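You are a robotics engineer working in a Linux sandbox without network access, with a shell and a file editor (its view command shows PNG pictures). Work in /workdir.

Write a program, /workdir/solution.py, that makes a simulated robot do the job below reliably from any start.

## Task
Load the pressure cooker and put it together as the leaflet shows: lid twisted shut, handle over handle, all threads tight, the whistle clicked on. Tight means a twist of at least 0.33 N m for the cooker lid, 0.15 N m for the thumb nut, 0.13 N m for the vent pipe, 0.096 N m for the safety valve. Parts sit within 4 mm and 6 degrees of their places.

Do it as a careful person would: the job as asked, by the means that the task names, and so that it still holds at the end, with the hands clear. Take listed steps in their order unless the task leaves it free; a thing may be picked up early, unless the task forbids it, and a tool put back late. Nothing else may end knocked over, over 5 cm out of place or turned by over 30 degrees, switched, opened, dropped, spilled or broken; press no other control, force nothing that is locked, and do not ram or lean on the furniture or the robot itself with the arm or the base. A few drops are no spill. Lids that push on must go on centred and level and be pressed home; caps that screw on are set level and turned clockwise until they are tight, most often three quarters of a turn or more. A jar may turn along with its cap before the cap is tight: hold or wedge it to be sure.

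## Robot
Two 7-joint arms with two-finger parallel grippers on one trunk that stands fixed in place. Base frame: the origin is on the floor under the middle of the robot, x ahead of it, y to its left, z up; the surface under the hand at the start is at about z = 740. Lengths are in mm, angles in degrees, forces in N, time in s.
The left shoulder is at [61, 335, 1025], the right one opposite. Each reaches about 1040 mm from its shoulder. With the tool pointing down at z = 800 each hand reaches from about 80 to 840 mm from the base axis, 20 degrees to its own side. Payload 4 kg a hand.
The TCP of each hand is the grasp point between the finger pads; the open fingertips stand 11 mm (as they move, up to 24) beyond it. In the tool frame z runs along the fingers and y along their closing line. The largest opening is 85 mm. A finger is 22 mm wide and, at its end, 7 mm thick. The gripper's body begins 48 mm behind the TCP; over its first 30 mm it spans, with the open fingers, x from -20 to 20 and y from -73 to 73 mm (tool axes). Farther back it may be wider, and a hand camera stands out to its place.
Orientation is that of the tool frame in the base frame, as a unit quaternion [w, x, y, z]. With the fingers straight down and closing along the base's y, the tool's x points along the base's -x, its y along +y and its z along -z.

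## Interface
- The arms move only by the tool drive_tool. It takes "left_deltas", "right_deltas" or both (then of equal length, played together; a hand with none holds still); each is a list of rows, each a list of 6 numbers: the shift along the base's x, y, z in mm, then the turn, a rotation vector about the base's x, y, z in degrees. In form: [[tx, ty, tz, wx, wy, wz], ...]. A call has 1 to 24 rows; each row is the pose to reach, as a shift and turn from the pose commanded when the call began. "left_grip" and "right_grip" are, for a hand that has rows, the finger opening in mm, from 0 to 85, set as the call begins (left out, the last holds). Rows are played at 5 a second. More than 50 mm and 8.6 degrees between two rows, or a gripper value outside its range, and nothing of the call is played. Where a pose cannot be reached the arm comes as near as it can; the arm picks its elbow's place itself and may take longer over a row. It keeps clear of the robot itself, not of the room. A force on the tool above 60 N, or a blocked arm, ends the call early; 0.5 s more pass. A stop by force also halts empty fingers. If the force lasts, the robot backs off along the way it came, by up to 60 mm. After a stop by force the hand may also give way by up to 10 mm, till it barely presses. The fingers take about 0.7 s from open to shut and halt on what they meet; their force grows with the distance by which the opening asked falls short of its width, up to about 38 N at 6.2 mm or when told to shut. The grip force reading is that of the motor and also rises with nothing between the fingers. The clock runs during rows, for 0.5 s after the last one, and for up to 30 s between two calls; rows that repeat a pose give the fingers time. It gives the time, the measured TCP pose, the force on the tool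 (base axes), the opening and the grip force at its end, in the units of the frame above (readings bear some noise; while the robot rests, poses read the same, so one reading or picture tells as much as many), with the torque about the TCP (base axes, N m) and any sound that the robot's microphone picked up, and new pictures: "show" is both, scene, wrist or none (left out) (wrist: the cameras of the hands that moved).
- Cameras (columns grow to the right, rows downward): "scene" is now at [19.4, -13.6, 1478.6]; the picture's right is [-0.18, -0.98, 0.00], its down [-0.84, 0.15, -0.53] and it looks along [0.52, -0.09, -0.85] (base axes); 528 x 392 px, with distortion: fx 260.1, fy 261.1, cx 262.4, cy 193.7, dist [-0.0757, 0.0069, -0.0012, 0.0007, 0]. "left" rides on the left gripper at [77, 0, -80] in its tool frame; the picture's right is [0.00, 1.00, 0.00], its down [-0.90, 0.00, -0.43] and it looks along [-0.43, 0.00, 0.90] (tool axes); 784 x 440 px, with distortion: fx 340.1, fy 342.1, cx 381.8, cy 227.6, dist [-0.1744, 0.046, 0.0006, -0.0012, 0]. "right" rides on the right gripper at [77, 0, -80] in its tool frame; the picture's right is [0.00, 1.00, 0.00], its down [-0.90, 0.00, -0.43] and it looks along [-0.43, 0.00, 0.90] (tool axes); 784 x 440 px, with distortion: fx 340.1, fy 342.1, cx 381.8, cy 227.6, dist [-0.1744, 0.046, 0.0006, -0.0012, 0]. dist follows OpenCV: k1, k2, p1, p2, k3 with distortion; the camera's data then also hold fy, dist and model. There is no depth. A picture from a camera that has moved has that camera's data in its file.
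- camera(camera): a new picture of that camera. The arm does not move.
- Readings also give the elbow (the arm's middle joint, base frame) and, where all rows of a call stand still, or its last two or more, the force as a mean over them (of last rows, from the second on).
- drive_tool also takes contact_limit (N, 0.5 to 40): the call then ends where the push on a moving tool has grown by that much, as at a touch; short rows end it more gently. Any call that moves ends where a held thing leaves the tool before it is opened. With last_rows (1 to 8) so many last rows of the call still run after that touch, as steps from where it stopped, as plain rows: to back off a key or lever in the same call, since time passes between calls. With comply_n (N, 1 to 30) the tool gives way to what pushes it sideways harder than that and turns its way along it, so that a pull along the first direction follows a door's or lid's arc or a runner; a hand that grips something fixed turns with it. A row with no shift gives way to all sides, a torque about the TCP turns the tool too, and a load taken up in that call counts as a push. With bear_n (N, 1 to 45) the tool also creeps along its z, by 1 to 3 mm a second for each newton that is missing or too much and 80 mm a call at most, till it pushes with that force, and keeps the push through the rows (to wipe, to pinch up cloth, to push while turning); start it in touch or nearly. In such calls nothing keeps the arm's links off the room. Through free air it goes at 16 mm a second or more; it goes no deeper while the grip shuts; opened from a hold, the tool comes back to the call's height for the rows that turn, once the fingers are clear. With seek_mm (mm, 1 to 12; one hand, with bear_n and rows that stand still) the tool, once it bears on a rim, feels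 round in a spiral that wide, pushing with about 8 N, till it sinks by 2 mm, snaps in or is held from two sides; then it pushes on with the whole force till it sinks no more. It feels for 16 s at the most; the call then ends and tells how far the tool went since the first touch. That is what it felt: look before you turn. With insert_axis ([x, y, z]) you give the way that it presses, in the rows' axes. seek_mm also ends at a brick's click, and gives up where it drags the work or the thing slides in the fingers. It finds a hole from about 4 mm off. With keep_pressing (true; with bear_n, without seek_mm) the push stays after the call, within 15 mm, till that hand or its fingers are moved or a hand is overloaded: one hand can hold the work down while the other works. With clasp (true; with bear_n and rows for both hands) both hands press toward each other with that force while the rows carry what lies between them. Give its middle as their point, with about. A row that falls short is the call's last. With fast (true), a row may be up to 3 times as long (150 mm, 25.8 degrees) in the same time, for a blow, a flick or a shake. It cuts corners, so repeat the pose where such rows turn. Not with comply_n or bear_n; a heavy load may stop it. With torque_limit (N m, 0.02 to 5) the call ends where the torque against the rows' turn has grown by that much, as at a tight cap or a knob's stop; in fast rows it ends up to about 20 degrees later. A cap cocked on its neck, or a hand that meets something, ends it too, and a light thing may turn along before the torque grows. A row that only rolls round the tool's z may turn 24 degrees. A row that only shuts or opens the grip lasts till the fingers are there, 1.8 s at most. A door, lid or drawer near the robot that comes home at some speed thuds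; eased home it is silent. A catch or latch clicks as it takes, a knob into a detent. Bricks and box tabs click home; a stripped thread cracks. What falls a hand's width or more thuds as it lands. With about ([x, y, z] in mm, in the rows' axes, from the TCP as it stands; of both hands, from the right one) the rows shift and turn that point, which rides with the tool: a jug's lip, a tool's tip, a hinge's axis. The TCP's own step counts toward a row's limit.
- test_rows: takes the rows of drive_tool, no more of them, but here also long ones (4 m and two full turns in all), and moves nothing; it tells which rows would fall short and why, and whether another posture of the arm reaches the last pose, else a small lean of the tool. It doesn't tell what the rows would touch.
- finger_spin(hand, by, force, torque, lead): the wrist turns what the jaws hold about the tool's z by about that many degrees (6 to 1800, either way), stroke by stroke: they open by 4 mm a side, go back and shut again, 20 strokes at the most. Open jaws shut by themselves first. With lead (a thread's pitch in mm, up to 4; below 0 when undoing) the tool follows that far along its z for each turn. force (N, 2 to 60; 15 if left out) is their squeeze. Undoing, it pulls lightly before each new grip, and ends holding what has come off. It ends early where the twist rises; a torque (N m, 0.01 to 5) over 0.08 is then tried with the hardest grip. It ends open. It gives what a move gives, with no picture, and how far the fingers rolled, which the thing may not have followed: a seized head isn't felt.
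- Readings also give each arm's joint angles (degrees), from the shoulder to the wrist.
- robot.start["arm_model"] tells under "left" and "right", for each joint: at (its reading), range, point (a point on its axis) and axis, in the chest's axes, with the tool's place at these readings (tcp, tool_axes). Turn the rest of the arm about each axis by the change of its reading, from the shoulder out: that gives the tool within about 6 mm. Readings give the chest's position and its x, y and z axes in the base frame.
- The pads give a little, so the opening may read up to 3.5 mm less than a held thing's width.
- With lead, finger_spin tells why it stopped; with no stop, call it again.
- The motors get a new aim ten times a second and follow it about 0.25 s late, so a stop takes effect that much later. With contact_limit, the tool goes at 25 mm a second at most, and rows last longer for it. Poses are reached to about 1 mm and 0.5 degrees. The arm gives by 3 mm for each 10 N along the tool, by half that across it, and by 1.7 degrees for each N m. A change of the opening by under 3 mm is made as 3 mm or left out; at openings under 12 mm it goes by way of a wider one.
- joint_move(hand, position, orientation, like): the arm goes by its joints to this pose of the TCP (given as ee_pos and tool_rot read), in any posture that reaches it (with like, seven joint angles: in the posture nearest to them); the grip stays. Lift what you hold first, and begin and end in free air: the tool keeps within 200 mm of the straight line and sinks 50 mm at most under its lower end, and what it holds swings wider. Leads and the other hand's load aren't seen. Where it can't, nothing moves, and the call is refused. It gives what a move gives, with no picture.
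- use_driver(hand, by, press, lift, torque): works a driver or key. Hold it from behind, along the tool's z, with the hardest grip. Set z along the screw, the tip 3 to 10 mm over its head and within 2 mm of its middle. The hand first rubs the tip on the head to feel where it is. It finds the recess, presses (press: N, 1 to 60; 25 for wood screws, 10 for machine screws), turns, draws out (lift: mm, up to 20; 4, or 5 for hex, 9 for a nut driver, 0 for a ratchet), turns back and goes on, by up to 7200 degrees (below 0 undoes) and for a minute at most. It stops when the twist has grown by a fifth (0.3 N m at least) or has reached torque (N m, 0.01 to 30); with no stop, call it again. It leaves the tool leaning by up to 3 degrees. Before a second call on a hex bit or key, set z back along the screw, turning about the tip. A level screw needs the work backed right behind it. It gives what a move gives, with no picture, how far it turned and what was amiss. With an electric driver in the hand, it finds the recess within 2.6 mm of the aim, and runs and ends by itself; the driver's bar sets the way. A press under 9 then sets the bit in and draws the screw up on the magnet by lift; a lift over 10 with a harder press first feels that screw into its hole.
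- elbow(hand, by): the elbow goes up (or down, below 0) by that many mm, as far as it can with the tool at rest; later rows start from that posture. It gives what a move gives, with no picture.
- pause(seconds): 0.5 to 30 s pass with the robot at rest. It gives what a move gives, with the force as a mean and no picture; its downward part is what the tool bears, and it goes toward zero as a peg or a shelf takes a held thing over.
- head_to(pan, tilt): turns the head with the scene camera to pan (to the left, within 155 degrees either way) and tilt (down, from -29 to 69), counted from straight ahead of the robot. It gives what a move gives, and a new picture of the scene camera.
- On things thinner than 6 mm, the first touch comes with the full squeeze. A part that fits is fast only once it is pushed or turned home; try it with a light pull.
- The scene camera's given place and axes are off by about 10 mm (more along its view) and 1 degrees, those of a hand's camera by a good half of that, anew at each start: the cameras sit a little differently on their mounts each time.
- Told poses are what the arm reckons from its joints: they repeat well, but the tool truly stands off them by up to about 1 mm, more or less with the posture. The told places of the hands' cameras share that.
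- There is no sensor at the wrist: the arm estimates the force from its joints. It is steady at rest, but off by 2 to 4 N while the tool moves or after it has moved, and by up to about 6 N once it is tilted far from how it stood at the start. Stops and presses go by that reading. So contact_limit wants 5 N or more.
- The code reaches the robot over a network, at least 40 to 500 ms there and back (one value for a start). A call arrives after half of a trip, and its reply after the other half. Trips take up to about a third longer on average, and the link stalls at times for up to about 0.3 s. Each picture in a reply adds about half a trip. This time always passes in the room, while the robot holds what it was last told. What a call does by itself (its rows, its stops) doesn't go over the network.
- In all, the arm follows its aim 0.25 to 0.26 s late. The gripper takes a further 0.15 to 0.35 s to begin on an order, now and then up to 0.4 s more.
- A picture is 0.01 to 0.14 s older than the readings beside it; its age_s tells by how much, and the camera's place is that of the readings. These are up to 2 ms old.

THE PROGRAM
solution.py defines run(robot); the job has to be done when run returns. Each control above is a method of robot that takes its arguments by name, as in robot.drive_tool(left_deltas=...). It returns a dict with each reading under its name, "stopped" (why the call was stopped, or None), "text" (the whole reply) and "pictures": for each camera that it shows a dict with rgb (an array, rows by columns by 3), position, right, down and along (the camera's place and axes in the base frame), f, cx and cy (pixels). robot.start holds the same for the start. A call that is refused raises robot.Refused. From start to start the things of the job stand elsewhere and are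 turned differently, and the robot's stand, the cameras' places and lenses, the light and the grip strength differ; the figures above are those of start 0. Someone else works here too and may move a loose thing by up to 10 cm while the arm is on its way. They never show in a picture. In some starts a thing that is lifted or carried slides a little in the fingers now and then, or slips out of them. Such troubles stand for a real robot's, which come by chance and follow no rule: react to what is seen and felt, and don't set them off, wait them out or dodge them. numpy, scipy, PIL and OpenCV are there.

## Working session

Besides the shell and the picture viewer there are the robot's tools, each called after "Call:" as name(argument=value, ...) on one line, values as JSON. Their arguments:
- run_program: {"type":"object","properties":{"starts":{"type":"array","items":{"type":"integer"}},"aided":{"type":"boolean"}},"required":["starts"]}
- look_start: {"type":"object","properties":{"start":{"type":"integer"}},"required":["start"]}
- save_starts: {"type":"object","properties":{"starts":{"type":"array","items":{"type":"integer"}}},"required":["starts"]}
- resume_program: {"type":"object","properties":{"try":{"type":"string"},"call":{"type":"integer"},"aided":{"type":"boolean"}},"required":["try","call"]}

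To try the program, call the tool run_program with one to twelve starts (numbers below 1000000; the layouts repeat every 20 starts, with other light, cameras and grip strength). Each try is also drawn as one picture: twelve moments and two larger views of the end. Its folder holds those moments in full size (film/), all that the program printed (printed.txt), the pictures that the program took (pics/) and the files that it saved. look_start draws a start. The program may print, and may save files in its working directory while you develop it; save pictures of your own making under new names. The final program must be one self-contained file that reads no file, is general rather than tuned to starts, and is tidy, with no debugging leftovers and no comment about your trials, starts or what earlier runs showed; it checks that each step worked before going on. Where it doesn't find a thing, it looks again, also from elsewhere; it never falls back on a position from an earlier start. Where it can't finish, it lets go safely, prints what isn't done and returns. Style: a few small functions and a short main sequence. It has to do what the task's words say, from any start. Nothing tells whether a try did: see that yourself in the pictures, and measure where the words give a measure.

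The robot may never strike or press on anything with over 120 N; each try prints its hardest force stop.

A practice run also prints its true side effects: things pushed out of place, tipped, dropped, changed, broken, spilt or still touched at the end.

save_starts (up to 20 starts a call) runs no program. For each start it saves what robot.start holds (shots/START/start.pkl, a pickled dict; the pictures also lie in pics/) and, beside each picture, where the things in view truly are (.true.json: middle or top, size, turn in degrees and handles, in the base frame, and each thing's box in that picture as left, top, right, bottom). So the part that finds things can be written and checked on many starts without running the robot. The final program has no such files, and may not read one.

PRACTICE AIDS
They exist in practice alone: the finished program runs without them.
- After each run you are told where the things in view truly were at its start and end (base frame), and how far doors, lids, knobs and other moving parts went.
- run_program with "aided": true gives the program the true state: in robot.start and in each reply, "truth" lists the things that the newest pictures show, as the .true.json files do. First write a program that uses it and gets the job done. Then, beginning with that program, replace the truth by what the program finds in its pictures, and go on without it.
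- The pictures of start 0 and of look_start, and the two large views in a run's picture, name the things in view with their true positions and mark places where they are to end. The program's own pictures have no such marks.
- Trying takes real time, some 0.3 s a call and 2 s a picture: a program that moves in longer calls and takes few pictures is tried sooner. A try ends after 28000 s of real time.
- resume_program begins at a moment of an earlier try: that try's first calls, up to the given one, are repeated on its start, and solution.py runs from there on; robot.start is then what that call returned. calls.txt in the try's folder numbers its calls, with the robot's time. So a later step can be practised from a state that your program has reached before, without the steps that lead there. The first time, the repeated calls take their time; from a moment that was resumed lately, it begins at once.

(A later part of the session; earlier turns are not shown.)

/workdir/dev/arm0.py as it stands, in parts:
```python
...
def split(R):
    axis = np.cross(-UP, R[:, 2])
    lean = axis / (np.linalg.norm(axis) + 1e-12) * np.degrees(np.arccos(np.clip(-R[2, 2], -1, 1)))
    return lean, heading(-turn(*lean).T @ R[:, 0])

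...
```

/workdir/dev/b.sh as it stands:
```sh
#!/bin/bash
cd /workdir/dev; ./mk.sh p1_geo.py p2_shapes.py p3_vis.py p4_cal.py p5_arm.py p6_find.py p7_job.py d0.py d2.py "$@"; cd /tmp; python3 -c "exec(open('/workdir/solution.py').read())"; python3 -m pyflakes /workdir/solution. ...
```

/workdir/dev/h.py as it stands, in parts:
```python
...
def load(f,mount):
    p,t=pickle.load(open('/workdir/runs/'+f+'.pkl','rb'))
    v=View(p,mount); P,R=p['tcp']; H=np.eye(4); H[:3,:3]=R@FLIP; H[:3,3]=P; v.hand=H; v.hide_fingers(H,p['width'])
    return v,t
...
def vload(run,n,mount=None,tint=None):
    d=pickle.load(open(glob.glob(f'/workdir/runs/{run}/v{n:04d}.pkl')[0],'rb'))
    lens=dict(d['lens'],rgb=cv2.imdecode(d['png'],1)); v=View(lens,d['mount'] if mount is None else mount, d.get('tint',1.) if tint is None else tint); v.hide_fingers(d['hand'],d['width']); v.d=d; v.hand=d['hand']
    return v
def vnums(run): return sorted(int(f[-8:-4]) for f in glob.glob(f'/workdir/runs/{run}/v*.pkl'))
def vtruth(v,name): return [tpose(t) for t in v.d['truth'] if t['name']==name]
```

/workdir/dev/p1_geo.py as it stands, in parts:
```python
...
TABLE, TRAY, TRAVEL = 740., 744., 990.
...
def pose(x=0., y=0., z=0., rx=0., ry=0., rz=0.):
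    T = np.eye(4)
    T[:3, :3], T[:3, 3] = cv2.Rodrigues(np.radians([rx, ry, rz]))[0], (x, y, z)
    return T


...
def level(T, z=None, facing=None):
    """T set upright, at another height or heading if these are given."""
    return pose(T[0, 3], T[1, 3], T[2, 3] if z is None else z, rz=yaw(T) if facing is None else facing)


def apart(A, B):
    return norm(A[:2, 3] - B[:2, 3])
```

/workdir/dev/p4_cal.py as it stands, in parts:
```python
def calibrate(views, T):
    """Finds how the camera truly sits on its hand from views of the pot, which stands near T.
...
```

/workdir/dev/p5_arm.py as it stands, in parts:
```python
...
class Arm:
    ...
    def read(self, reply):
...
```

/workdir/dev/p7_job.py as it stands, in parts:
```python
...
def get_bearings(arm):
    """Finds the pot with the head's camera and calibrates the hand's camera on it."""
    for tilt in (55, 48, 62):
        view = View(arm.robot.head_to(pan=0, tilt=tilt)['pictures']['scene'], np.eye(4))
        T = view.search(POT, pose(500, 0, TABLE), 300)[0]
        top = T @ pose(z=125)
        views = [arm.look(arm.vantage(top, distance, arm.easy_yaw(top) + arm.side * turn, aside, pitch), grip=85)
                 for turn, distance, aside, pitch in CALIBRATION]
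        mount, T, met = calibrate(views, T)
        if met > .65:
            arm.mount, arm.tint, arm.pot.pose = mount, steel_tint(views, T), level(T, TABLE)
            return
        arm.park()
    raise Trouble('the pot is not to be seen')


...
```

View /workdir/pics/a.png

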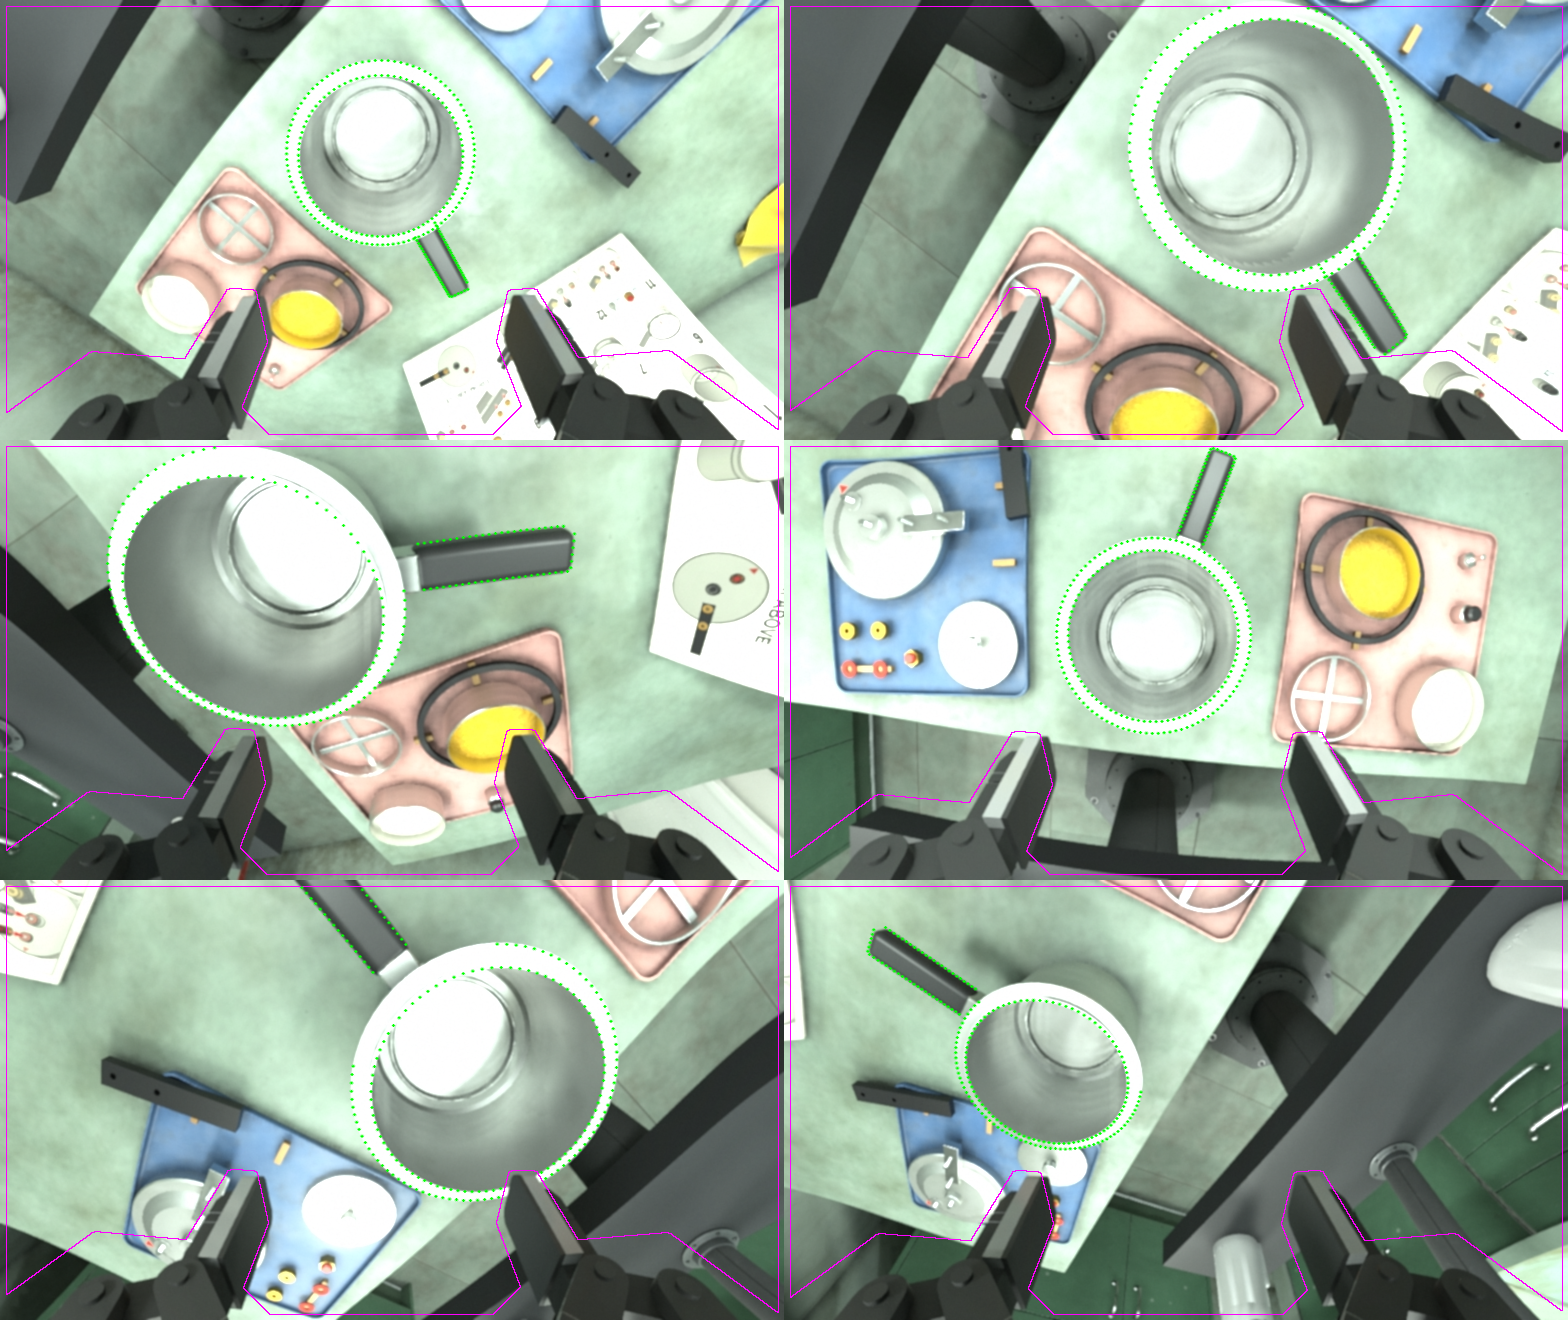

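```bash
cd /workdir/dev; cat > e9.py <<'E'
exec(open('h.py').read())
for run in sorted(r.split('/')[-1] for r in glob.glob('/workdir/runs/050_start*'))[:12]:
    ns=vnums(run); out=[]
    first={}
    for n in ns[:40]:
        d=pickle.load(open(f'/workdir/runs/{run}/v{n:04d}.pkl','rb'))
        if np.allclose(d['mount'],np.eye(4)): first.setdefault(np.round(d['lens']['f'],2),[]).append(n)
    for f,nn in first.items():
        views=[vload(run,n,np.eye(4)) for n in nn[:6]]
        Tt=level(vtruth(views[0],'pressure cooker')[0],TABLE)
        r=[]
        for off in ((5,5),(90,40),(-20,200)):
            for v in views: v.pose=v.told
            m,T,met=calibrate(views,pose(*Tt[:3,3]+[*off,0]))
            r.append('%.2f(%.0f)'%(met,apart(T,Tt)))
        out.append('sat %.2f '%np.mean([(v.lens['rgb'].max(2)>250).mean() for v in views])+' '.join(r))
    print(run,' | '.join(out))
E
time python3 e9.py
```

```text
050_start202 sat 0.00 0.91(1) 0.11(85) 0.05(284)
050_start205 sat 0.02 0.89(0) 0.17(69) 0.08(190)
050_start206 sat 0.02 0.89(0) 0.07(130) 0.00(222)
050_start212 sat 0.00 0.92(0) 0.10(104) 0.07(165)
050_start213 sat 0.00 0.90(1) 0.11(137) 0.01(212)
050_start215 sat 0.00 0.91(1) 0.15(75) 0.01(188)
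050_start216 sat 0.01 0.90(0) 0.13(141) 0.05(226)
050_start217 sat 0.01 0.89(1) 0.10(137) 0.16(226)
050_start221 sat 0.01 0.89(2) 0.10(97) 0.04(209)
050_start222 sat 0.02 0.89(1) 0.12(91) 0.07(297)
050_start230 sat 0.00 0.90(0) 0.12(90) 0.08(196)
050_start238 sat 0.00 0.90(2) 0.09(89) 0.08(189)
real	0m29.028s
user	0m28.912s
sys	0m0.307s
```

```bash
cd /workdir/dev; sed -i 's/if met > .65:/if met > .4:/' p7_job.py; grep -n "met > .4:" p7_job.py; ./b.sh; ls ../shots | sort -n | tr '\n' ' '
```

```text
318:        if met > .4:
0 1 2 3 4 5 6 7 8 9 10 11 12 13 14 15 16 17 18 19 
```

Call:
save_starts(starts=[240,241,242,243,244,245,246,247,248,249,250,251,252,253,254,255,256,257,258,216])

```text
shots/240: start.pkl, pics/000_scene.true.json, pics/000_right.true.json, pics/000_left.true.json
shots/241: start.pkl, pics/000_scene.true.json, pics/000_right.true.json, pics/000_left.true.json
shots/242: start.pkl, pics/000_scene.true.json, pics/000_right.true.json, pics/000_left.true.json
shots/243: start.pkl, pics/000_scene.true.json, pics/000_right.true.json, pics/000_left.true.json
shots/244: start.pkl, pics/000_scene.true.json, pics/000_right.true.json, pics/000_left.true.json
shots/245: start.pkl, pics/000_scene.true.json, pics/000_right.true.json, pics/000_left.true.json
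shots/246: start.pkl, pics/000_scene.true.json, pics/000_right.true.json, pics/000_left.true.json
shots/247: start.pkl, pics/000_scene.true.json, pics/000_right.true.json, pics/000_left.true.json
shots/248: start.pkl, pics/000_scene.true.json, pics/000_right.true.json, pics/000_left.true.json
shots/249: start.pkl, pics/000_scene.true.json, pics/000_right.true.json, pics/000_left.true.json
shots/250: start.pkl, pics/000_scene.true.json, pics/000_right.true.json, pics/000_left.true.json
shots/251: start.pkl, pics/000_scene.true.json, pics/000_right.true.json, pics/000_left.true.json
shots/252: start.pkl, pics/000_scene.true.json, pics/000_right.true.json, pics/000_left.true.json
shots/253: start.pkl, pics/000_scene.true.json, pics/000_right.true.json, pics/000_left.true.json
shots/254: start.pkl, pics/000_scene.true.json, pics/000_right.true.json, pics/000_left.true.json
shots/255: start.pkl, pics/000_scene.true.json, pics/000_right.true.json, pics/000_left.true.json
shots/256: start.pkl, pics/000_scene.true.json, pics/000_right.true.json, pics/000_left.true.json
shots/257: start.pkl, pics/000_scene.true.json, pics/000_right.true.json, pics/000_left.true.json
shots/258: start.pkl, pics/000_scene.true.json, pics/000_right.true.json, pics/000_left.true.json
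shots/216: start.pkl, pics/000_scene.true.json, pics/000_right.true.json, pics/000_left.true.json
```

Call:
save_starts(starts=[260,261,262,263,264,265,266,267,268,269,270,271,272,273,274,275,276,277,278,279])

```text
shots/260: start.pkl, pics/000_scene.true.json, pics/000_right.true.json, pics/000_left.true.json
shots/261: start.pkl, pics/000_scene.true.json, pics/000_right.true.json, pics/000_left.true.json
shots/262: start.pkl, pics/000_scene.true.json, pics/000_right.true.json, pics/000_left.true.json
shots/263: start.pkl, pics/000_scene.true.json, pics/000_right.true.json, pics/000_left.true.json
shots/264: start.pkl, pics/000_scene.true.json, pics/000_right.true.json, pics/000_left.true.json
shots/265: start.pkl, pics/000_scene.true.json, pics/000_right.true.json, pics/000_left.true.json
shots/266: start.pkl, pics/000_scene.true.json, pics/000_right.true.json, pics/000_left.true.json
shots/267: start.pkl, pics/000_scene.true.json, pics/000_right.true.json, pics/000_left.true.json
shots/268: start.pkl, pics/000_scene.true.json, pics/000_right.true.json, pics/000_left.true.json
shots/269: start.pkl, pics/000_scene.true.json, pics/000_right.true.json, pics/000_left.true.json
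shots/270: start.pkl, pics/000_scene.true.json, pics/000_right.true.json, pics/000_left.true.json
shots/271: start.pkl, pics/000_scene.true.json, pics/000_right.true.json, pics/000_left.true.json
shots/272: start.pkl, pics/000_scene.true.json, pics/000_right.true.json, pics/000_left.true.json
shots/273: start.pkl, pics/000_scene.true.json, pics/000_right.true.json, pics/000_left.true.json
shots/274: start.pkl, pics/000_scene.true.json, pics/000_right.true.json, pics/000_left.true.json
shots/275: start.pkl, pics/000_scene.true.json, pics/000_right.true.json, pics/000_left.true.json
shots/276: start.pkl, pics/000_scene.true.json, pics/000_right.true.json, pics/000_left.true.json
shots/277: start.pkl, pics/000_scene.true.json, pics/000_right.true.json, pics/000_left.true.json
shots/278: start.pkl, pics/000_scene.true.json, pics/000_right.true.json, pics/000_left.true.json
shots/279: start.pkl, pics/000_scene.true.json, pics/000_right.true.json, pics/000_left.true.json
```

Call:
save_starts(starts=[280,281,282,283,284,285,286,287,288,289,290,291,292,293,294,295,296,297,298,299])

```text
shots/280: start.pkl, pics/000_scene.true.json, pics/000_right.true.json, pics/000_left.true.json
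shots/281: start.pkl, pics/000_scene.true.json, pics/000_right.true.json, pics/000_left.true.json
shots/282: start.pkl, pics/000_scene.true.json, pics/000_right.true.json, pics/000_left.true.json
shots/283: start.pkl, pics/000_scene.true.json, pics/000_right.true.json, pics/000_left.true.json
shots/284: start.pkl, pics/000_scene.true.json, pics/000_right.true.json, pics/000_left.true.json
shots/285: start.pkl, pics/000_scene.true.json, pics/000_right.true.json, pics/000_left.true.json
shots/286: start.pkl, pics/000_scene.true.json, pics/000_right.true.json, pics/000_left.true.json
shots/287: start.pkl, pics/000_scene.true.json, pics/000_right.true.json, pics/000_left.true.json
shots/288: start.pkl, pics/000_scene.true.json, pics/000_right.true.json, pics/000_left.true.json
shots/289: start.pkl, pics/000_scene.true.json, pics/000_right.true.json, pics/000_left.true.json
shots/290: start.pkl, pics/000_scene.true.json, pics/000_right.true.json, pics/000_left.true.json
shots/291: start.pkl, pics/000_scene.true.json, pics/000_right.true.json, pics/000_left.true.json
shots/292: start.pkl, pics/000_scene.true.json, pics/000_right.true.json, pics/000_left.true.json
shots/293: start.pkl, pics/000_scene.true.json, pics/000_right.true.json, pics/000_left.true.json
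shots/294: start.pkl, pics/000_scene.true.json, pics/000_right.true.json, pics/000_left.true.json
shots/295: start.pkl, pics/000_scene.true.json, pics/000_right.true.json, pics/000_left.true.json
shots/296: start.pkl, pics/000_scene.true.json, pics/000_right.true.json, pics/000_left.true.json
shots/297: start.pkl, pics/000_scene.true.json, pics/000_right.true.json, pics/000_left.true.json
shots/298: start.pkl, pics/000_scene.true.json, pics/000_right.true.json, pics/000_left.true.json
shots/299: start.pkl, pics/000_scene.true.json, pics/000_right.true.json, pics/000_left.true.json
```

Call:
save_starts(starts=[300,301,302,303,304,305,306,307,308,309,310,311,312,313,314,315,316,317,318,319])

```text
shots/300: start.pkl, pics/000_scene.true.json, pics/000_right.true.json, pics/000_left.true.json
shots/301: start.pkl, pics/000_scene.true.json, pics/000_right.true.json, pics/000_left.true.json
shots/302: start.pkl, pics/000_scene.true.json, pics/000_right.true.json, pics/000_left.true.json
shots/303: start.pkl, pics/000_scene.true.json, pics/000_right.true.json, pics/000_left.true.json
shots/304: start.pkl, pics/000_scene.true.json, pics/000_right.true.json, pics/000_left.true.json
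shots/305: start.pkl, pics/000_scene.true.json, pics/000_right.true.json, pics/000_left.true.json
shots/306: start.pkl, pics/000_scene.true.json, pics/000_right.true.json, pics/000_left.true.json
shots/307: start.pkl, pics/000_scene.true.json, pics/000_right.true.json, pics/000_left.true.json
shots/308: start.pkl, pics/000_scene.true.json, pics/000_right.true.json, pics/000_left.true.json
shots/309: start.pkl, pics/000_scene.true.json, pics/000_right.true.json, pics/000_left.true.json
shots/310: start.pkl, pics/000_scene.true.json, pics/000_right.true.json, pics/000_left.true.json
shots/311: start.pkl, pics/000_scene.true.json, pics/000_right.true.json, pics/000_left.true.json
shots/312: start.pkl, pics/000_scene.true.json, pics/000_right.true.json, pics/000_left.true.json
shots/313: start.pkl, pics/000_scene.true.json, pics/000_right.true.json, pics/000_left.true.json
shots/314: start.pkl, pics/000_scene.true.json, pics/000_right.true.json, pics/000_left.true.json
shots/315: start.pkl, pics/000_scene.true.json, pics/000_right.true.json, pics/000_left.true.json
shots/316: start.pkl, pics/000_scene.true.json, pics/000_right.true.json, pics/000_left.true.json
shots/317: start.pkl, pics/000_scene.true.json, pics/000_right.true.json, pics/000_left.true.json
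shots/318: start.pkl, pics/000_scene.true.json, pics/000_right.true.json, pics/000_left.true.json
shots/319: start.pkl, pics/000_scene.true.json, pics/000_right.true.json, pics/000_left.true.json
```

Call:
save_starts(starts=[320,321,322,323,324,325,326,327,328,329,330,331,332,333,334,335,336,337,338,339])

```text
shots/320: start.pkl, pics/000_scene.true.json, pics/000_right.true.json, pics/000_left.true.json
shots/321: start.pkl, pics/000_scene.true.json, pics/000_right.true.json, pics/000_left.true.json
shots/322: start.pkl, pics/000_scene.true.json, pics/000_right.true.json, pics/000_left.true.json
shots/323: start.pkl, pics/000_scene.true.json, pics/000_right.true.json, pics/000_left.true.json
shots/324: start.pkl, pics/000_scene.true.json, pics/000_right.true.json, pics/000_left.true.json
shots/325: start.pkl, pics/000_scene.true.json, pics/000_right.true.json, pics/000_left.true.json
shots/326: start.pkl, pics/000_scene.true.json, pics/000_right.true.json, pics/000_left.true.json
shots/327: start.pkl, pics/000_scene.true.json, pics/000_right.true.json, pics/000_left.true.json
shots/328: start.pkl, pics/000_scene.true.json, pics/000_right.true.json, pics/000_left.true.json
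shots/329: start.pkl, pics/000_scene.true.json, pics/000_right.true.json, pics/000_left.true.json
shots/330: start.pkl, pics/000_scene.true.json, pics/000_right.true.json, pics/000_left.true.json
shots/331: start.pkl, pics/000_scene.true.json, pics/000_right.true.json, pics/000_left.true.json
shots/332: start.pkl, pics/000_scene.true.json, pics/000_right.true.json, pics/000_left.true.json
shots/333: start.pkl, pics/000_scene.true.json, pics/000_right.true.json, pics/000_left.true.json
shots/334: start.pkl, pics/000_scene.true.json, pics/000_right.true.json, pics/000_left.true.json
shots/335: start.pkl, pics/000_scene.true.json, pics/000_right.true.json, pics/000_left.true.json
shots/336: start.pkl, pics/000_scene.true.json, pics/000_right.true.json, pics/000_left.true.json
shots/337: start.pkl, pics/000_scene.true.json, pics/000_right.true.json, pics/000_left.true.json
shots/338: start.pkl, pics/000_scene.true.json, pics/000_right.true.json, pics/000_left.true.json
shots/339: start.pkl, pics/000_scene.true.json, pics/000_right.true.json, pics/000_left.true.json
```

```bash
cd /workdir/dev; cat > e10.py <<'E'
import cv2,glob,numpy as np,os
rows=[]
for d in glob.glob('/workdir/shots/*')+glob.glob('/workdir/runs/0[45]*_start*'):
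    s=int(d.split('/')[-1].split('start')[-1]); 
    for cam in ('left','right'):
        f=f'{d}/pics/000_{cam}.png'
        if not os.path.exists(f): continue
        im=cv2.imread(f).astype(np.float32); g=im.mean(2)
        noise=np.median(abs(g-cv2.medianBlur(g,3)))+np.mean(abs(g-cv2.GaussianBlur(g,(0,0),1))[abs(g-cv2.GaussianBlur(g,(0,0),3))<6])
        a,b=cv2.GaussianBlur(g,(0,0),.7),cv2.GaussianBlur(g,(0,0),2.5)
        ga=np.hypot(cv2.Sobel(a,-1,1,0),cv2.Sobel(a,-1,0,1)); gb=np.hypot(cv2.Sobel(b,-1,1,0),cv2.Sobel(b,-1,0,1))
        sharp=np.percentile(ga,99.5)/np.percentile(gb,99.5)
        rows.append((s,cam,'run' if 'runs' in d else 'new',(im.max(2)>250).mean(),np.percentile(g,80),noise/np.sqrt(np.median(g)),sharp))
seen={(r[0],r[1]) for r in rows if r[2]=='run'}
rows=list({(r[0],r[1]):r for r in rows}.values())
for name,k,sg in (('saturated',3,-1),('dark',4,1),('noisy',5,-1),('blurred',6,1)):
    print(name,' '.join(f"{r[0]}{r[1][0]}{'*' if (r[0],r[1]) in seen else ''}:{r[k]:.2f}" for r in sorted(rows,key=lambda r:sg*r[k])[:14]),'median %.2f'%np.median([r[k] for r in rows]))
print(len(rows))
E
python3 e10.py
```

```text
saturated 216r*:0.18 127l*:0.07 245l:0.06 264r:0.05 332r:0.03 336l:0.03 143l*:0.03 120l*:0.03 321l:0.02 280r:0.02 278l:0.02 330l:0.02 248r:0.02 329r:0.02 median 0.00
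dark 165l*:87.33 250r:88.33 162r*:89.00 281l:89.33 16r:92.33 1r:96.67 317r:97.33 309l:97.67 204r*:101.33 105r*:101.67 268l:102.33 333l:102.33 251l:102.67 300r:102.67 median 124.67
noisy 273l:0.27 333l:0.26 167l*:0.26 303l:0.26 265l:0.26 310r:0.26 243l:0.25 308l:0.25 250l:0.25 301r:0.25 238l*:0.25 160l*:0.25 248l:0.25 268l:0.25 median 0.12
blurred 253r:1.79 9l:1.80 105l*:1.83 104l*:1.84 286l:1.84 317r:1.85 1l:1.86 257l:1.86 284l:1.87 269l:1.88 301r:1.88 273r:1.89 255l:1.89 320r:1.89 median 2.20
388
```

Call:
run_program(starts=[216,245,264,250,281,317,333,273,253,286,301,268], aided=true)

```text
start 216: the program ran to its end; ended at 1520 s after 547 calls; force stops 0; side effects: none; picture: runs/056_start216/film.png
truly, at the start (base frame, mm): pressure cooker middle [556.0, 4.0, 805.0], turned -104.0 degrees; ring trivet middle [452.0, -214.0, 752.0], turned -90.0 degrees; dal pan middle [612.0, -241.0, 765.0], turned -90.0 degrees; rice pan middle [458.0, -372.0, 765.0], turned -90.0 degrees; pan cover middle [467.0, 245.0, 757.0], turned -84.0 degrees; gasket middle [612.0, -241.0, 755.0], turned -90.0 degrees; lid handle middle [703.0, 222.0, 758.0], turned 105.0 degrees; fibre washer middle [413.0, 443.0, 753.0], turned -84.0 degrees; fibre washer middle [419.0, 391.0, 753.0], turned -84.0 degrees; cooker lid middle [607.0, 375.0, 770.0], turned -174.0 degrees; thumb nut middle [466.0, 446.0, 750.0], turned -84.0 degrees; thumb nut middle [472.0, 394.0, 750.0], turned -84.0 degrees; vent pipe middle [663.0, -399.0, 760.0], turned -90.0 degrees; safety valve middle [440.0, 339.0, 752.0], turned -84.0 degrees; whistle weight middle [588.0, -399.0, 761.0], turned -90.0 degrees; cooker pans tray middle [548.0, -294.0, 746.0], turned -90.0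 degrees
truly, at the end (base frame, mm): pressure cooker middle [559.0, 2.0, 805.0], turned -110.0 degrees; lid handle middle [617.0, -18.0, 894.0], turned -110.0 degrees; cooker lid middle [525.0, 14.0, 883.0], turned -109.0 degrees; thumb nut middle [607.0, -14.0, 907.0], turned 86.0 degrees; thumb nut middle [559.0, 2.0, 907.0], turned 130.0 degrees; safety valve middle [488.0, 65.0, 898.0], turned 169.0 degrees; whistle weight middle [508.0, 20.0, 931.0], turned -19.0 degrees; cooker lid tray middle [551.0, 337.0, 746.0], turned -84.0 degrees; cooker pans tray middle [548.0, -294.0, 746.0], turned -90.0 degrees
the vent pipe is not to be seen
the vent pipe is not to be seen

start 245: the program ran to its end; ended at 1443 s after 589 calls; force stops 0; side effects: none; picture: runs/056_start245/film.png
truly, at the start (base frame, mm): pressure cooker middle [484.0, 4.0, 805.0], turned -90.0 degrees; ring trivet middle [337.0, -226.0, 752.0], turned -91.0 degrees; dal pan middle [497.0, -255.0, 765.0], turned -91.0 degrees; rice pan middle [341.0, -384.0, 765.0], turned -91.0 degrees; pan cover middle [350.0, 221.0, 757.0], turned -93.0 degrees; gasket middle [497.0, -255.0, 755.0], turned -91.0 degrees; lid handle middle [501.0, 175.0, 758.0], turned -93.0 degrees; fibre washer middle [328.0, 425.0, 753.0], turned -93.0 degrees; fibre washer middle [325.0, 373.0, 753.0], turned -93.0 degrees; cooker lid middle [508.0, 327.0, 770.0], turned 177.0 degrees; thumb nut middle [380.0, 419.0, 750.0], turned -93.0 degrees; thumb nut middle [378.0, 367.0, 750.0], turned -93.0 degrees; vent pipe middle [546.0, -414.0, 760.0], turned -91.0 degrees; safety valve middle [302.0, 328.0, 752.0], turned 176.0 degrees; whistle weight middle [471.0, -413.0, 761.0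], turned -91.0 degrees; cooker pans tray middle [432.0, -307.0, 746.0], turned -91.0 degrees
truly, at the end (base frame, mm): pressure cooker middle [487.0, 2.0, 805.0], turned -96.0 degrees; lid handle middle [548.0, -3.0, 894.0], turned -95.0 degrees; fibre washer middle [403.0, 46.0, 887.0], turned 86.0 degrees; fibre washer middle [433.0, 7.0, 897.0], turned 58.0 degrees; cooker lid middle [451.0, 5.0, 883.0], turned -95.0 degrees; thumb nut middle [537.0, -3.0, 907.0], turned 102.0 degrees; thumb nut middle [487.0, 2.0, 907.0], turned 163.0 degrees; safety valve middle [403.0, 46.0, 898.0], turned 4.0 degrees; whistle weight middle [433.0, 7.0, 931.0], turned 16.0 degrees; cooker pans tray middle [432.0, -307.0, 746.0], turned -91.0 degrees; cooker lid tray middle [447.0, 298.0, 746.0], turned -93.0 degrees
the thumb nut does not go onto its stud

start 264: the program ran to its end; ended at 1379 s after 487 calls; force stops 0; side effects: none; picture: runs/056_start264/film.png
truly, at the start (base frame, mm): pressure cooker middle [499.0, 81.0, 805.0], turned -102.0 degrees; ring trivet middle [386.0, -177.0, 752.0], turned -91.0 degrees; dal pan middle [546.0, -207.0, 765.0], turned -91.0 degrees; rice pan middle [390.0, -335.0, 765.0], turned -91.0 degrees; pan cover middle [393.0, 291.0, 757.0], turned -90.0 degrees; gasket middle [546.0, -207.0, 755.0], turned -91.0 degrees; lid handle middle [546.0, 253.0, 758.0], turned -90.0 degrees; fibre washer middle [361.0, 494.0, 753.0], turned -90.0 degrees; fibre washer middle [361.0, 442.0, 753.0], turned -90.0 degrees; cooker lid middle [546.0, 405.0, 770.0], turned -180.0 degrees; thumb nut middle [414.0, 491.0, 750.0], turned -90.0 degrees; thumb nut middle [414.0, 439.0, 750.0], turned -90.0 degrees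; vent pipe middle [595.0, -365.0, 760.0], turned -91.0 degrees; safety valve middle [341.0, 380.0, 752.0], turned 144.0 degrees; whistle weight middle [520.0, -364.0, 761.0], turned -91.0 degrees; cooker pans tray middle [481.0, -259.0, 746.0], turned -91.0 degrees
truly, at the end (base frame, mm): pressure cooker middle [501.0, 78.0, 805.0], turned -108.0 degrees; lid handle middle [561.0, 61.0, 894.0], turned -107.0 degrees; fibre washer middle [449.0, 94.0, 897.0], turned 74.0 degrees; fibre washer middle [427.0, 139.0, 887.0], turned 73.0 degrees; cooker lid middle [467.0, 90.0, 883.0], turned -107.0 degrees; thumb nut middle [549.0, 65.0, 907.0], turned 87.0 degrees; thumb nut middle [501.0, 79.0, 907.0], turned 134.0 degrees; safety valve middle [427.0, 139.0, 898.0], turned -8.0 degrees; whistle weight middle [450.0, 95.0, 931.0], turned -18.0 degrees; cooker lid tray middle [486.0, 373.0, 746.0], turned -90.0 degrees; cooker pans tray middle [481.0, -259.0, 746.0], turned -91.0 degrees
the safety valve slipped from the fingers

start 250: the program ran to its end; ended at 1313 s after 476 calls; force stops 0; side effects: none; picture: runs/056_start250/film.png
truly, at the start (base frame, mm): pressure cooker middle [632.0, 143.0, 805.0], turned -86.0 degrees; ring trivet middle [502.0, -107.0, 752.0], turned -95.0 degrees; dal pan middle [659.0, -149.0, 765.0], turned -95.0 degrees; rice pan middle [494.0, -265.0, 765.0], turned -95.0 degrees; pan cover middle [501.0, 344.0, 757.0], turned -94.0 degrees; gasket middle [659.0, -149.0, 755.0], turned -95.0 degrees; lid handle middle [651.0, 297.0, 758.0], turned -94.0 degrees; fibre washer middle [481.0, 549.0, 753.0], turned -94.0 degrees; fibre washer middle [478.0, 497.0, 753.0], turned -94.0 degrees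; cooker lid middle [661.0, 449.0, 770.0], turned 176.0 degrees; thumb nut middle [534.0, 543.0, 750.0], turned -94.0 degrees; thumb nut middle [531.0, 491.0, 750.0], turned -94.0 degrees; vent pipe middle [695.0, -311.0, 760.0], turned -95.0 degrees; safety valve middle [538.0, 426.0, 752.0], turned -44.0 degrees; whistle weight middle [621.0, -304.0, 761.0], turned -95.0 degrees; cooker pans tray middle [590.0, -196.0, 746.0], turned -95.0 degrees
truly, at the end (base frame, mm): pressure cooker middle [606.0, 121.0, 805.0], turned -90.0 degrees; lid handle middle [669.0, 121.0, 894.0], turned -90.0 degrees; fibre washer middle [519.0, 157.0, 887.0], turned 89.0 degrees; fibre washer middle [553.0, 122.0, 897.0], turned 90.0 degrees; cooker lid middle [570.0, 121.0, 883.0], turned -90.0 degrees; thumb nut middle [657.0, 121.0, 907.0], turned 107.0 degrees; thumb nut middle [607.0, 121.0, 907.0], turned 152.0 degrees; safety valve middle [519.0, 157.0, 898.0], turned -112.0 degrees; whistle weight middle [553.0, 121.0, 931.0], turned -5.0 degrees; cooker lid tray middle [599.0, 420.0, 746.0], turned -94.0 degrees; cooker pans tray middle [590.0, -196.0, 746.0], turned -95.0 degrees

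start 281: the program ran to its end; ended at 1269 s after 479 calls; force stops 0; side effects: none; picture: runs/056_start281/film.png
truly, at the start (base frame, mm): pressure cooker middle [592.0, -19.0, 805.0], turned -91.0 degrees; ring trivet middle [488.0, -202.0, 752.0], turned -91.0 degrees; dal pan middle [648.0, -231.0, 765.0], turned -91.0 degrees; rice pan middle [492.0, -360.0, 765.0], turned -91.0 degrees; pan cover middle [489.0, 234.0, 757.0], turned -93.0 degrees; gasket middle [648.0, -231.0, 755.0], turned -91.0 degrees; lid handle middle [640.0, 189.0, 758.0], turned -93.0 degrees; fibre washer middle [466.0, 438.0, 753.0], turned -93.0 degrees; fibre washer middle [464.0, 386.0, 753.0], turned -93.0 degrees; cooker lid middle [647.0, 341.0, 770.0], turned 177.0 degrees; thumb nut middle [519.0, 433.0, 750.0], turned -93.0 degrees; thumb nut middle [517.0, 381.0, 750.0], turned -93.0 degrees; vent pipe middle [697.0, -390.0, 760.0], turned -91.0 degrees; safety valve middle [476.0, 331.0, 752.0], turned -93.0 degrees; whistle weight middle [622.0, -389.0, 761.0], turned -91.0 degrees; cooker lid tray middle [586.0, 311.0, 746.0], turned -93.0 degrees
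truly, at the end (base frame, mm): pressure cooker middle [576.0, -7.0, 805.0], turned -91.0 degrees; lid handle middle [640.0, 189.0, 758.0], turned -93.0 degrees; fibre washer middle [466.0, 438.0, 753.0], turned -93.0 degrees; fibre washer middle [464.0, 386.0, 753.0], turned -93.0 degrees; cooker lid middle [535.0, 6.0, 884.0], turned -46.0 degrees; thumb nut middle [519.0, 433.0, 750.0], turned -93.0 degrees; thumb nut middle [517.0, 381.0, 750.0], turned -93.0 degrees; vent pipe middle [697.0, -390.0, 760.0], turned -91.0 degrees; safety valve middle [476.0, 331.0, 752.0], turned -93.0 degrees; whistle weight middle [622.0, -389.0, 761.0], turned -91.0 degrees; cooker lid tray middle [586.0, 311.0, 746.0], turned -93.0 degrees; cooker pans tray middle [583.0, -283.0, 746.0], turned -91.0 degrees
the lid slipped from the fingers
the pot is not to be seen
the pot is not to be seen
the pot is not to be seen
the pot is not to be seen
the pot is not to be seen
the pot is not to be seen
the pot is not to be seen
Stopped, as the lid could not be put in place. Not done: lid, washer, washer, thumb nut, thumb nut, safety valve, handle, whistle, vent pipe

start 317: the program ran to its end; ended at 1340 s after 464 calls; force stops 0; side effects: none; picture: runs/056_start317/film.png
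truly, at the start (base frame, mm): pressure cooker middle [510.0, -5.0, 805.0], turned -97.0 degrees; ring trivet middle [386.0, -216.0, 752.0], turned -91.0 degrees; dal pan middle [546.0, -245.0, 765.0], turned -91.0 degrees; rice pan middle [390.0, -374.0, 765.0], turned -91.0 degrees; pan cover middle [398.0, 221.0, 757.0], turned -88.0 degrees; gasket middle [546.0, -245.0, 755.0], turned -91.0 degrees; lid handle middle [553.0, 190.0, 758.0], turned -88.0 degrees; fibre washer middle [358.0, 423.0, 753.0], turned -88.0 degrees; fibre washer middle [360.0, 371.0, 753.0], turned -88.0 degrees; cooker lid middle [547.0, 342.0, 770.0], turned -178.0 degrees; thumb nut middle [411.0, 422.0, 750.0], turned -88.0 degrees; thumb nut middle [413.0, 370.0, 750.0], turned -88.0 degrees; vent pipe middle [594.0, -404.0, 760.0], turned -91.0 degrees; safety valve middle [406.0, 329.0, 752.0], turned 41.0 degrees; whistle weight middle [519.0, -403.0, 761.0], turned -91.0 degrees; cooker lid tray middle [488.0, 307.0, 746.0], turned -88.0 degrees
truly, at the end (base frame, mm): pressure cooker middle [512.0, -7.0, 805.0], turned -104.0 degrees; lid handle middle [572.0, -22.0, 894.0], turned -104.0 degrees; fibre washer middle [435.0, 48.0, 887.0], turned 76.0 degrees; fibre washer middle [459.0, 5.0, 897.0], turned 76.0 degrees; cooker lid middle [477.0, 2.0, 883.0], turned -104.0 degrees; thumb nut middle [560.0, -19.0, 907.0], turned 92.0 degrees; thumb nut middle [512.0, -7.0, 907.0], turned 112.0 degrees; safety valve middle [435.0, 49.0, 898.0], turned -65.0 degrees; whistle weight middle [459.0, 6.0, 931.0], turned 7.0 degrees; cooker lid tray middle [488.0, 307.0, 746.0], turned -88.0 degrees; cooker pans tray middle [481.0, -297.0, 746.0], turned -91.0 degrees

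start 333: the program ran to its end; ended at 1382 s after 457 calls; force stops 0; side effects: none; picture: runs/056_start333/film.png
truly, at the start (base frame, mm): pressure cooker middle [523.0, 11.0, 805.0], turned -100.0 degrees; ring trivet middle [437.0, -203.0, 752.0], turned -86.0 degrees; dal pan middle [598.0, -220.0, 765.0], turned -86.0 degrees; rice pan middle [453.0, -361.0, 765.0], turned -86.0 degrees; pan cover middle [440.0, 298.0, 757.0], turned -88.0 degrees; gasket middle [598.0, -220.0, 755.0], turned -86.0 degrees; lid handle middle [594.0, 265.0, 758.0], turned -88.0 degrees; fibre washer middle [402.0, 500.0, 753.0], turned -88.0 degrees; fibre washer middle [404.0, 448.0, 753.0], turned -88.0 degrees; cooker lid middle [590.0, 417.0, 770.0], turned -178.0 degrees; thumb nut middle [455.0, 499.0, 750.0], turned -88.0 degrees; thumb nut middle [457.0, 447.0, 750.0], turned -88.0 degrees; vent pipe middle [660.0, -374.0, 760.0], turned -86.0 degrees; safety valve middle [431.0, 387.0, 752.0], turned -71.0 degrees; whistle weight middle [585.0, -379.0, 761.0], turned -86.0 degrees; cooker pans tray middle [538.0, -277.0, 746.0], turned -86.0 degrees
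truly, at the end (base frame, mm): pressure cooker middle [525.0, 9.0, 805.0], turned -105.0 degrees; lid handle middle [586.0, -3.0, 894.0], turned -103.0 degrees; fibre washer middle [447.0, 66.0, 887.0], turned 75.0 degrees; fibre washer middle [473.0, 22.0, 897.0], turned 77.0 degrees; cooker lid middle [490.0, 19.0, 883.0], turned -103.0 degrees; thumb nut middle [574.0, -1.0, 907.0], turned 92.0 degrees; thumb nut middle [525.0, 10.0, 907.0], turned 146.0 degrees; safety valve middle [448.0, 66.0, 898.0], turned 175.0 degrees; whistle weight middle [473.0, 23.0, 931.0], turned -10.0 degrees; cooker lid tray middle [530.0, 383.0, 746.0], turned -88.0 degrees; cooker pans tray middle [538.0, -277.0, 746.0], turned -86.0 degrees

start 273: the program ran to its end; ended at 1439 s after 474 calls; force stops 0; side effects: none; picture: runs/056_start273/film.png
truly, at the start (base frame, mm): pressure cooker middle [523.0, 11.0, 805.0], turned -100.0 degrees; ring trivet middle [437.0, -204.0, 752.0], turned -86.0 degrees; dal pan middle [598.0, -220.0, 765.0], turned -86.0 degrees; rice pan middle [453.0, -361.0, 765.0], turned -86.0 degrees; pan cover middle [440.0, 298.0, 757.0], turned -88.0 degrees; gasket middle [598.0, -220.0, 755.0], turned -86.0 degrees; lid handle middle [594.0, 264.0, 758.0], turned -88.0 degrees; fibre washer middle [402.0, 500.0, 753.0], turned -88.0 degrees; fibre washer middle [404.0, 448.0, 753.0], turned -88.0 degrees; cooker lid middle [590.0, 416.0, 770.0], turned -178.0 degrees; thumb nut middle [455.0, 498.0, 750.0], turned -88.0 degrees; thumb nut middle [457.0, 446.0, 750.0], turned -88.0 degrees; vent pipe middle [659.0, -374.0, 760.0], turned -86.0 degrees; safety valve middle [431.0, 387.0, 752.0], turned -71.0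 degrees; whistle weight middle [585.0, -379.0, 761.0], turned -86.0 degrees; cooker lid tray middle [531.0, 383.0, 746.0], turned -88.0 degrees
truly, at the end (base frame, mm): pressure cooker middle [525.0, 7.0, 805.0], turned -106.0 degrees; lid handle middle [585.0, -10.0, 894.0], turned -106.0 degrees; fibre washer middle [473.0, 22.0, 897.0], turned 74.0 degrees; fibre washer middle [449.0, 65.0, 887.0], turned 96.0 degrees; cooker lid middle [490.0, 17.0, 883.0], turned -105.0 degrees; thumb nut middle [574.0, -5.0, 907.0], turned 91.0 degrees; thumb nut middle [525.0, 8.0, 907.0], turned 133.0 degrees; safety valve middle [450.0, 66.0, 898.0], turned 173.0 degrees; whistle weight middle [473.0, 22.0, 931.0], turned -7.0 degrees; cooker lid tray middle [531.0, 383.0, 746.0], turned -88.0 degrees; cooker pans tray middle [538.0, -277.0, 746.0], turned -86.0 degrees

start 253: the program ran to its end; ended at 1477 s after 491 calls; force stops 0; side effects: none; picture: runs/056_start253/film.png
truly, at the start (base frame, mm): pressure cooker middle [523.0, 11.0, 805.0], turned -100.0 degrees; ring trivet middle [437.0, -203.0, 752.0], turned -86.0 degrees; dal pan middle [598.0, -220.0, 765.0], turned -86.0 degrees; rice pan middle [453.0, -361.0, 765.0], turned -86.0 degrees; pan cover middle [440.0, 298.0, 757.0], turned -88.0 degrees; gasket middle [598.0, -220.0, 755.0], turned -86.0 degrees; lid handle middle [594.0, 265.0, 758.0], turned -88.0 degrees; fibre washer middle [402.0, 500.0, 753.0], turned -88.0 degrees; fibre washer middle [404.0, 448.0, 753.0], turned -88.0 degrees; cooker lid middle [590.0, 417.0, 770.0], turned -178.0 degrees; thumb nut middle [455.0, 499.0, 750.0], turned -88.0 degrees; thumb nut middle [457.0, 447.0, 750.0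], turned -88.0 degrees; vent pipe middle [660.0, -374.0, 760.0], turned -86.0 degrees; safety valve middle [431.0, 387.0, 752.0], turned -71.0 degrees; whistle weight middle [585.0, -379.0, 761.0], turned -86.0 degrees; cooker pans tray middle [538.0, -277.0, 746.0], turned -86.0 degrees
truly, at the end (base frame, mm): pressure cooker middle [525.0, 7.0, 805.0], turned -105.0 degrees; lid handle middle [586.0, -8.0, 894.0], turned -105.0 degrees; fibre washer middle [473.0, 21.0, 897.0], turned 76.0 degrees; fibre washer middle [449.0, 64.0, 887.0], turned 76.0 degrees; cooker lid middle [491.0, 16.0, 883.0], turned -105.0 degrees; thumb nut middle [574.0, -5.0, 907.0], turned 92.0 degrees; thumb nut middle [526.0, 7.0, 907.0], turned 134.0 degrees; safety valve middle [449.0, 64.0, 898.0], turned 174.0 degrees; whistle weight middle [473.0, 21.0, 931.0], turned -5.0 degrees; cooker lid tray middle [530.0, 383.0, 746.0], turned -88.0 degrees; cooker pans tray middle [538.0, -277.0, 746.0], turned -86.0 degrees
the trivet slipped from the fingers

start 286: the program ran to its end; ended at 1507 s after 606 calls; force stops 0; side effects: none; picture: runs/056_start286/film.png
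truly, at the start (base frame, mm): pressure cooker middle [506.0, 74.0, 805.0], turned -97.0 degrees; ring trivet middle [402.0, -130.0, 752.0], turned -91.0 degrees; dal pan middle [561.0, -160.0, 765.0], turned -91.0 degrees; rice pan middle [405.0, -288.0, 765.0], turned -91.0 degrees; pan cover middle [396.0, 353.0, 757.0], turned -96.0 degrees; gasket middle [561.0, -160.0, 755.0], turned -91.0 degrees; lid handle middle [545.0, 301.0, 758.0], turned -96.0 degrees; fibre washer middle [384.0, 558.0, 753.0], turned -96.0 degrees; fibre washer middle [379.0, 507.0, 753.0], turned -96.0 degrees; cooker lid middle [559.0, 452.0, 770.0], turned 174.0 degrees; thumb nut middle [436.0, 550.0, 750.0], turned -96.0 degrees; thumb nut middle [431.0, 498.0, 750.0], turned -96.0 degrees; vent pipe middle [609.0, -319.0, 760.0], turned -91.0 degrees; safety valve middle [425.0, 436.0, 752.0], turned 25.0 degrees; whistle weight middle [534.0, -318.0, 761.0], turned -91.0 degrees; cooker pans tray middle [496.0, -212.0, 746.0], turned -91.0 degrees
truly, at the end (base frame, mm): pressure cooker middle [508.0, 71.0, 805.0], turned -103.0 degrees; lid handle middle [569.0, 59.0, 894.0], turned -102.0 degrees; fibre washer middle [430.0, 126.0, 887.0], turned 55.0 degrees; fibre washer middle [455.0, 83.0, 897.0], turned 45.0 degrees; cooker lid middle [473.0, 80.0, 883.0], turned -102.0 degrees; thumb nut middle [557.0, 62.0, 907.0], turned 138.0 degrees; thumb nut middle [508.0, 72.0, 907.0], turned 126.0 degrees; safety valve middle [430.0, 126.0, 898.0], turned -63.0 degrees; whistle weight middle [455.0, 83.0, 931.0], turned -14.0 degrees; cooker lid tray middle [497.0, 426.0, 746.0], turned -96.0 degrees; cooker pans tray middle [496.0, -212.0, 746.0], turned -91.0 degrees
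the thumb nut is not where it was
the washer does not go onto its stud
the safety valve slipped from the fingers

start 301: the program ran to its end; ended at 1684 s after 570 calls; force stops 0; side effects: none; picture: runs/056_start301/film.png
truly, at the start (base frame, mm): pressure cooker middle [592.0, -19.0, 805.0], turned -91.0 degrees; ring trivet middle [488.0, -202.0, 752.0], turned -91.0 degrees; dal pan middle [648.0, -231.0, 765.0], turned -91.0 degrees; rice pan middle [492.0, -360.0, 765.0], turned -91.0 degrees; pan cover middle [489.0, 234.0, 757.0], turned -93.0 degrees; gasket middle [648.0, -231.0, 755.0], turned -91.0 degrees; lid handle middle [640.0, 189.0, 758.0], turned -93.0 degrees; fibre washer middle [466.0, 438.0, 753.0], turned -93.0 degrees; fibre washer middle [464.0, 386.0, 753.0], turned -93.0 degrees; cooker lid middle [647.0, 341.0, 770.0], turned 177.0 degrees; thumb nut middle [519.0, 433.0, 750.0], turned -93.0 degrees; thumb nut middle [517.0, 381.0, 750.0], turned -93.0 degrees; vent pipe middle [697.0, -390.0, 760.0], turned -91.0 degrees; safety valve middle [476.0, 331.0, 752.0], turned -93.0 degrees; whistle weight middle [622.0, -389.0, 761.0], turned -91.0 degrees; cooker pans tray middle [583.0, -283.0, 746.0], turned -91.0 degrees
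truly, at the end (base frame, mm): pressure cooker middle [577.0, -8.0, 805.0], turned -96.0 degrees; lid handle middle [639.0, -13.0, 894.0], turned -96.0 degrees; fibre washer middle [493.0, 37.0, 887.0], turned 85.0 degrees; fibre washer middle [524.0, -2.0, 897.0], turned 87.0 degrees; cooker lid middle [541.0, -4.0, 883.0], turned -95.0 degrees; thumb nut middle [627.0, -12.0, 907.0], turned -110.0 degrees; thumb nut middle [577.0, -7.0, 907.0], turned 163.0 degrees; safety valve middle [493.0, 37.0, 898.0], turned 123.0 degrees; whistle weight middle [524.0, -2.0, 931.0], turned -6.0 degrees; cooker lid tray middle [586.0, 311.0, 746.0], turned -93.0 degrees; cooker pans tray middle [583.0, -283.0, 746.0], turned -91.0 degrees
the thumb nut slipped from the fingers
the safety valve slipped from the fingers

start 268: the program ran to its end; ended at 817 s after 420 calls; force stops 0; side effects: none; picture: runs/056_start268/film.png
truly, at the start (base frame, mm): pressure cooker middle [583.0, 6.0, 805.0], turned -105.0 degrees; ring trivet middle [437.0, -223.0, 752.0], turned -91.0 degrees; dal pan middle [596.0, -254.0, 765.0], turned -91.0 degrees; rice pan middle [440.0, -381.0, 765.0], turned -91.0 degrees; pan cover middle [434.0, 238.0, 757.0], turned -90.0 degrees; gasket middle [596.0, -254.0, 755.0], turned -91.0 degrees; lid handle middle [587.0, 199.0, 758.0], turned -90.0 degrees; fibre washer middle [403.0, 442.0, 753.0], turned -90.0 degrees; fibre washer middle [403.0, 390.0, 753.0], turned -90.0 degrees; cooker lid middle [588.0, 352.0, 770.0], turned 180.0 degrees; thumb nut middle [456.0, 438.0, 750.0], turned -90.0 degrees; thumb nut middle [456.0, 386.0, 750.0], turned -90.0 degrees; vent pipe middle [644.0, -413.0, 760.0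], turned -91.0 degrees; safety valve middle [455.0, 323.0, 752.0], turned 178.0 degrees; whistle weight middle [569.0, -411.0, 761.0], turned -91.0 degrees; cooker lid tray middle [527.0, 320.0, 746.0], turned -90.0 degrees
truly, at the end (base frame, mm): pressure cooker middle [583.0, 6.0, 805.0], turned -105.0 degrees; rice pan middle [533.0, 18.0, 815.0], turned -54.0 degrees; pan cover middle [533.0, 18.0, 845.0], turned -109.0 degrees; gasket middle [530.0, 20.0, 868.0], turned -99.0 degrees; lid handle middle [583.0, 181.0, 758.0], turned -96.0 degrees; fibre washer middle [403.0, 442.0, 753.0], turned -90.0 degrees; fibre washer middle [403.0, 390.0, 753.0], turned -90.0 degrees; cooker lid middle [546.0, 281.0, 779.0], turned -147.0 degrees; thumb nut middle [456.0, 438.0, 750.0], turned -90.0 degrees; thumb nut middle [456.0, 386.0, 750.0], turned -90.0 degrees; vent pipe middle [644.0, -413.0, 760.0], turned -91.0 degrees; whistle weight middle [569.0, -411.0, 761.0], turned -91.0 degrees; cooker lid tray middle [528.0, 320.0, 746.0], turned -90.0 degrees; cooker pans tray middle [531.0, -305.0, 746.0], turned -91.0 degrees
the lid slipped from the fingers
the lid is not to be seen
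the lid is not to be seen
the lid is not to be seen
the lid is not to be seen
the lid is not to be seen
the lid is not to be seen
the lid is not to be seen
Stopped, as the lid could not be put in place. Not done: lid, washer, washer, thumb nut, thumb nut, safety valve, handle, whistle, vent pipe
```

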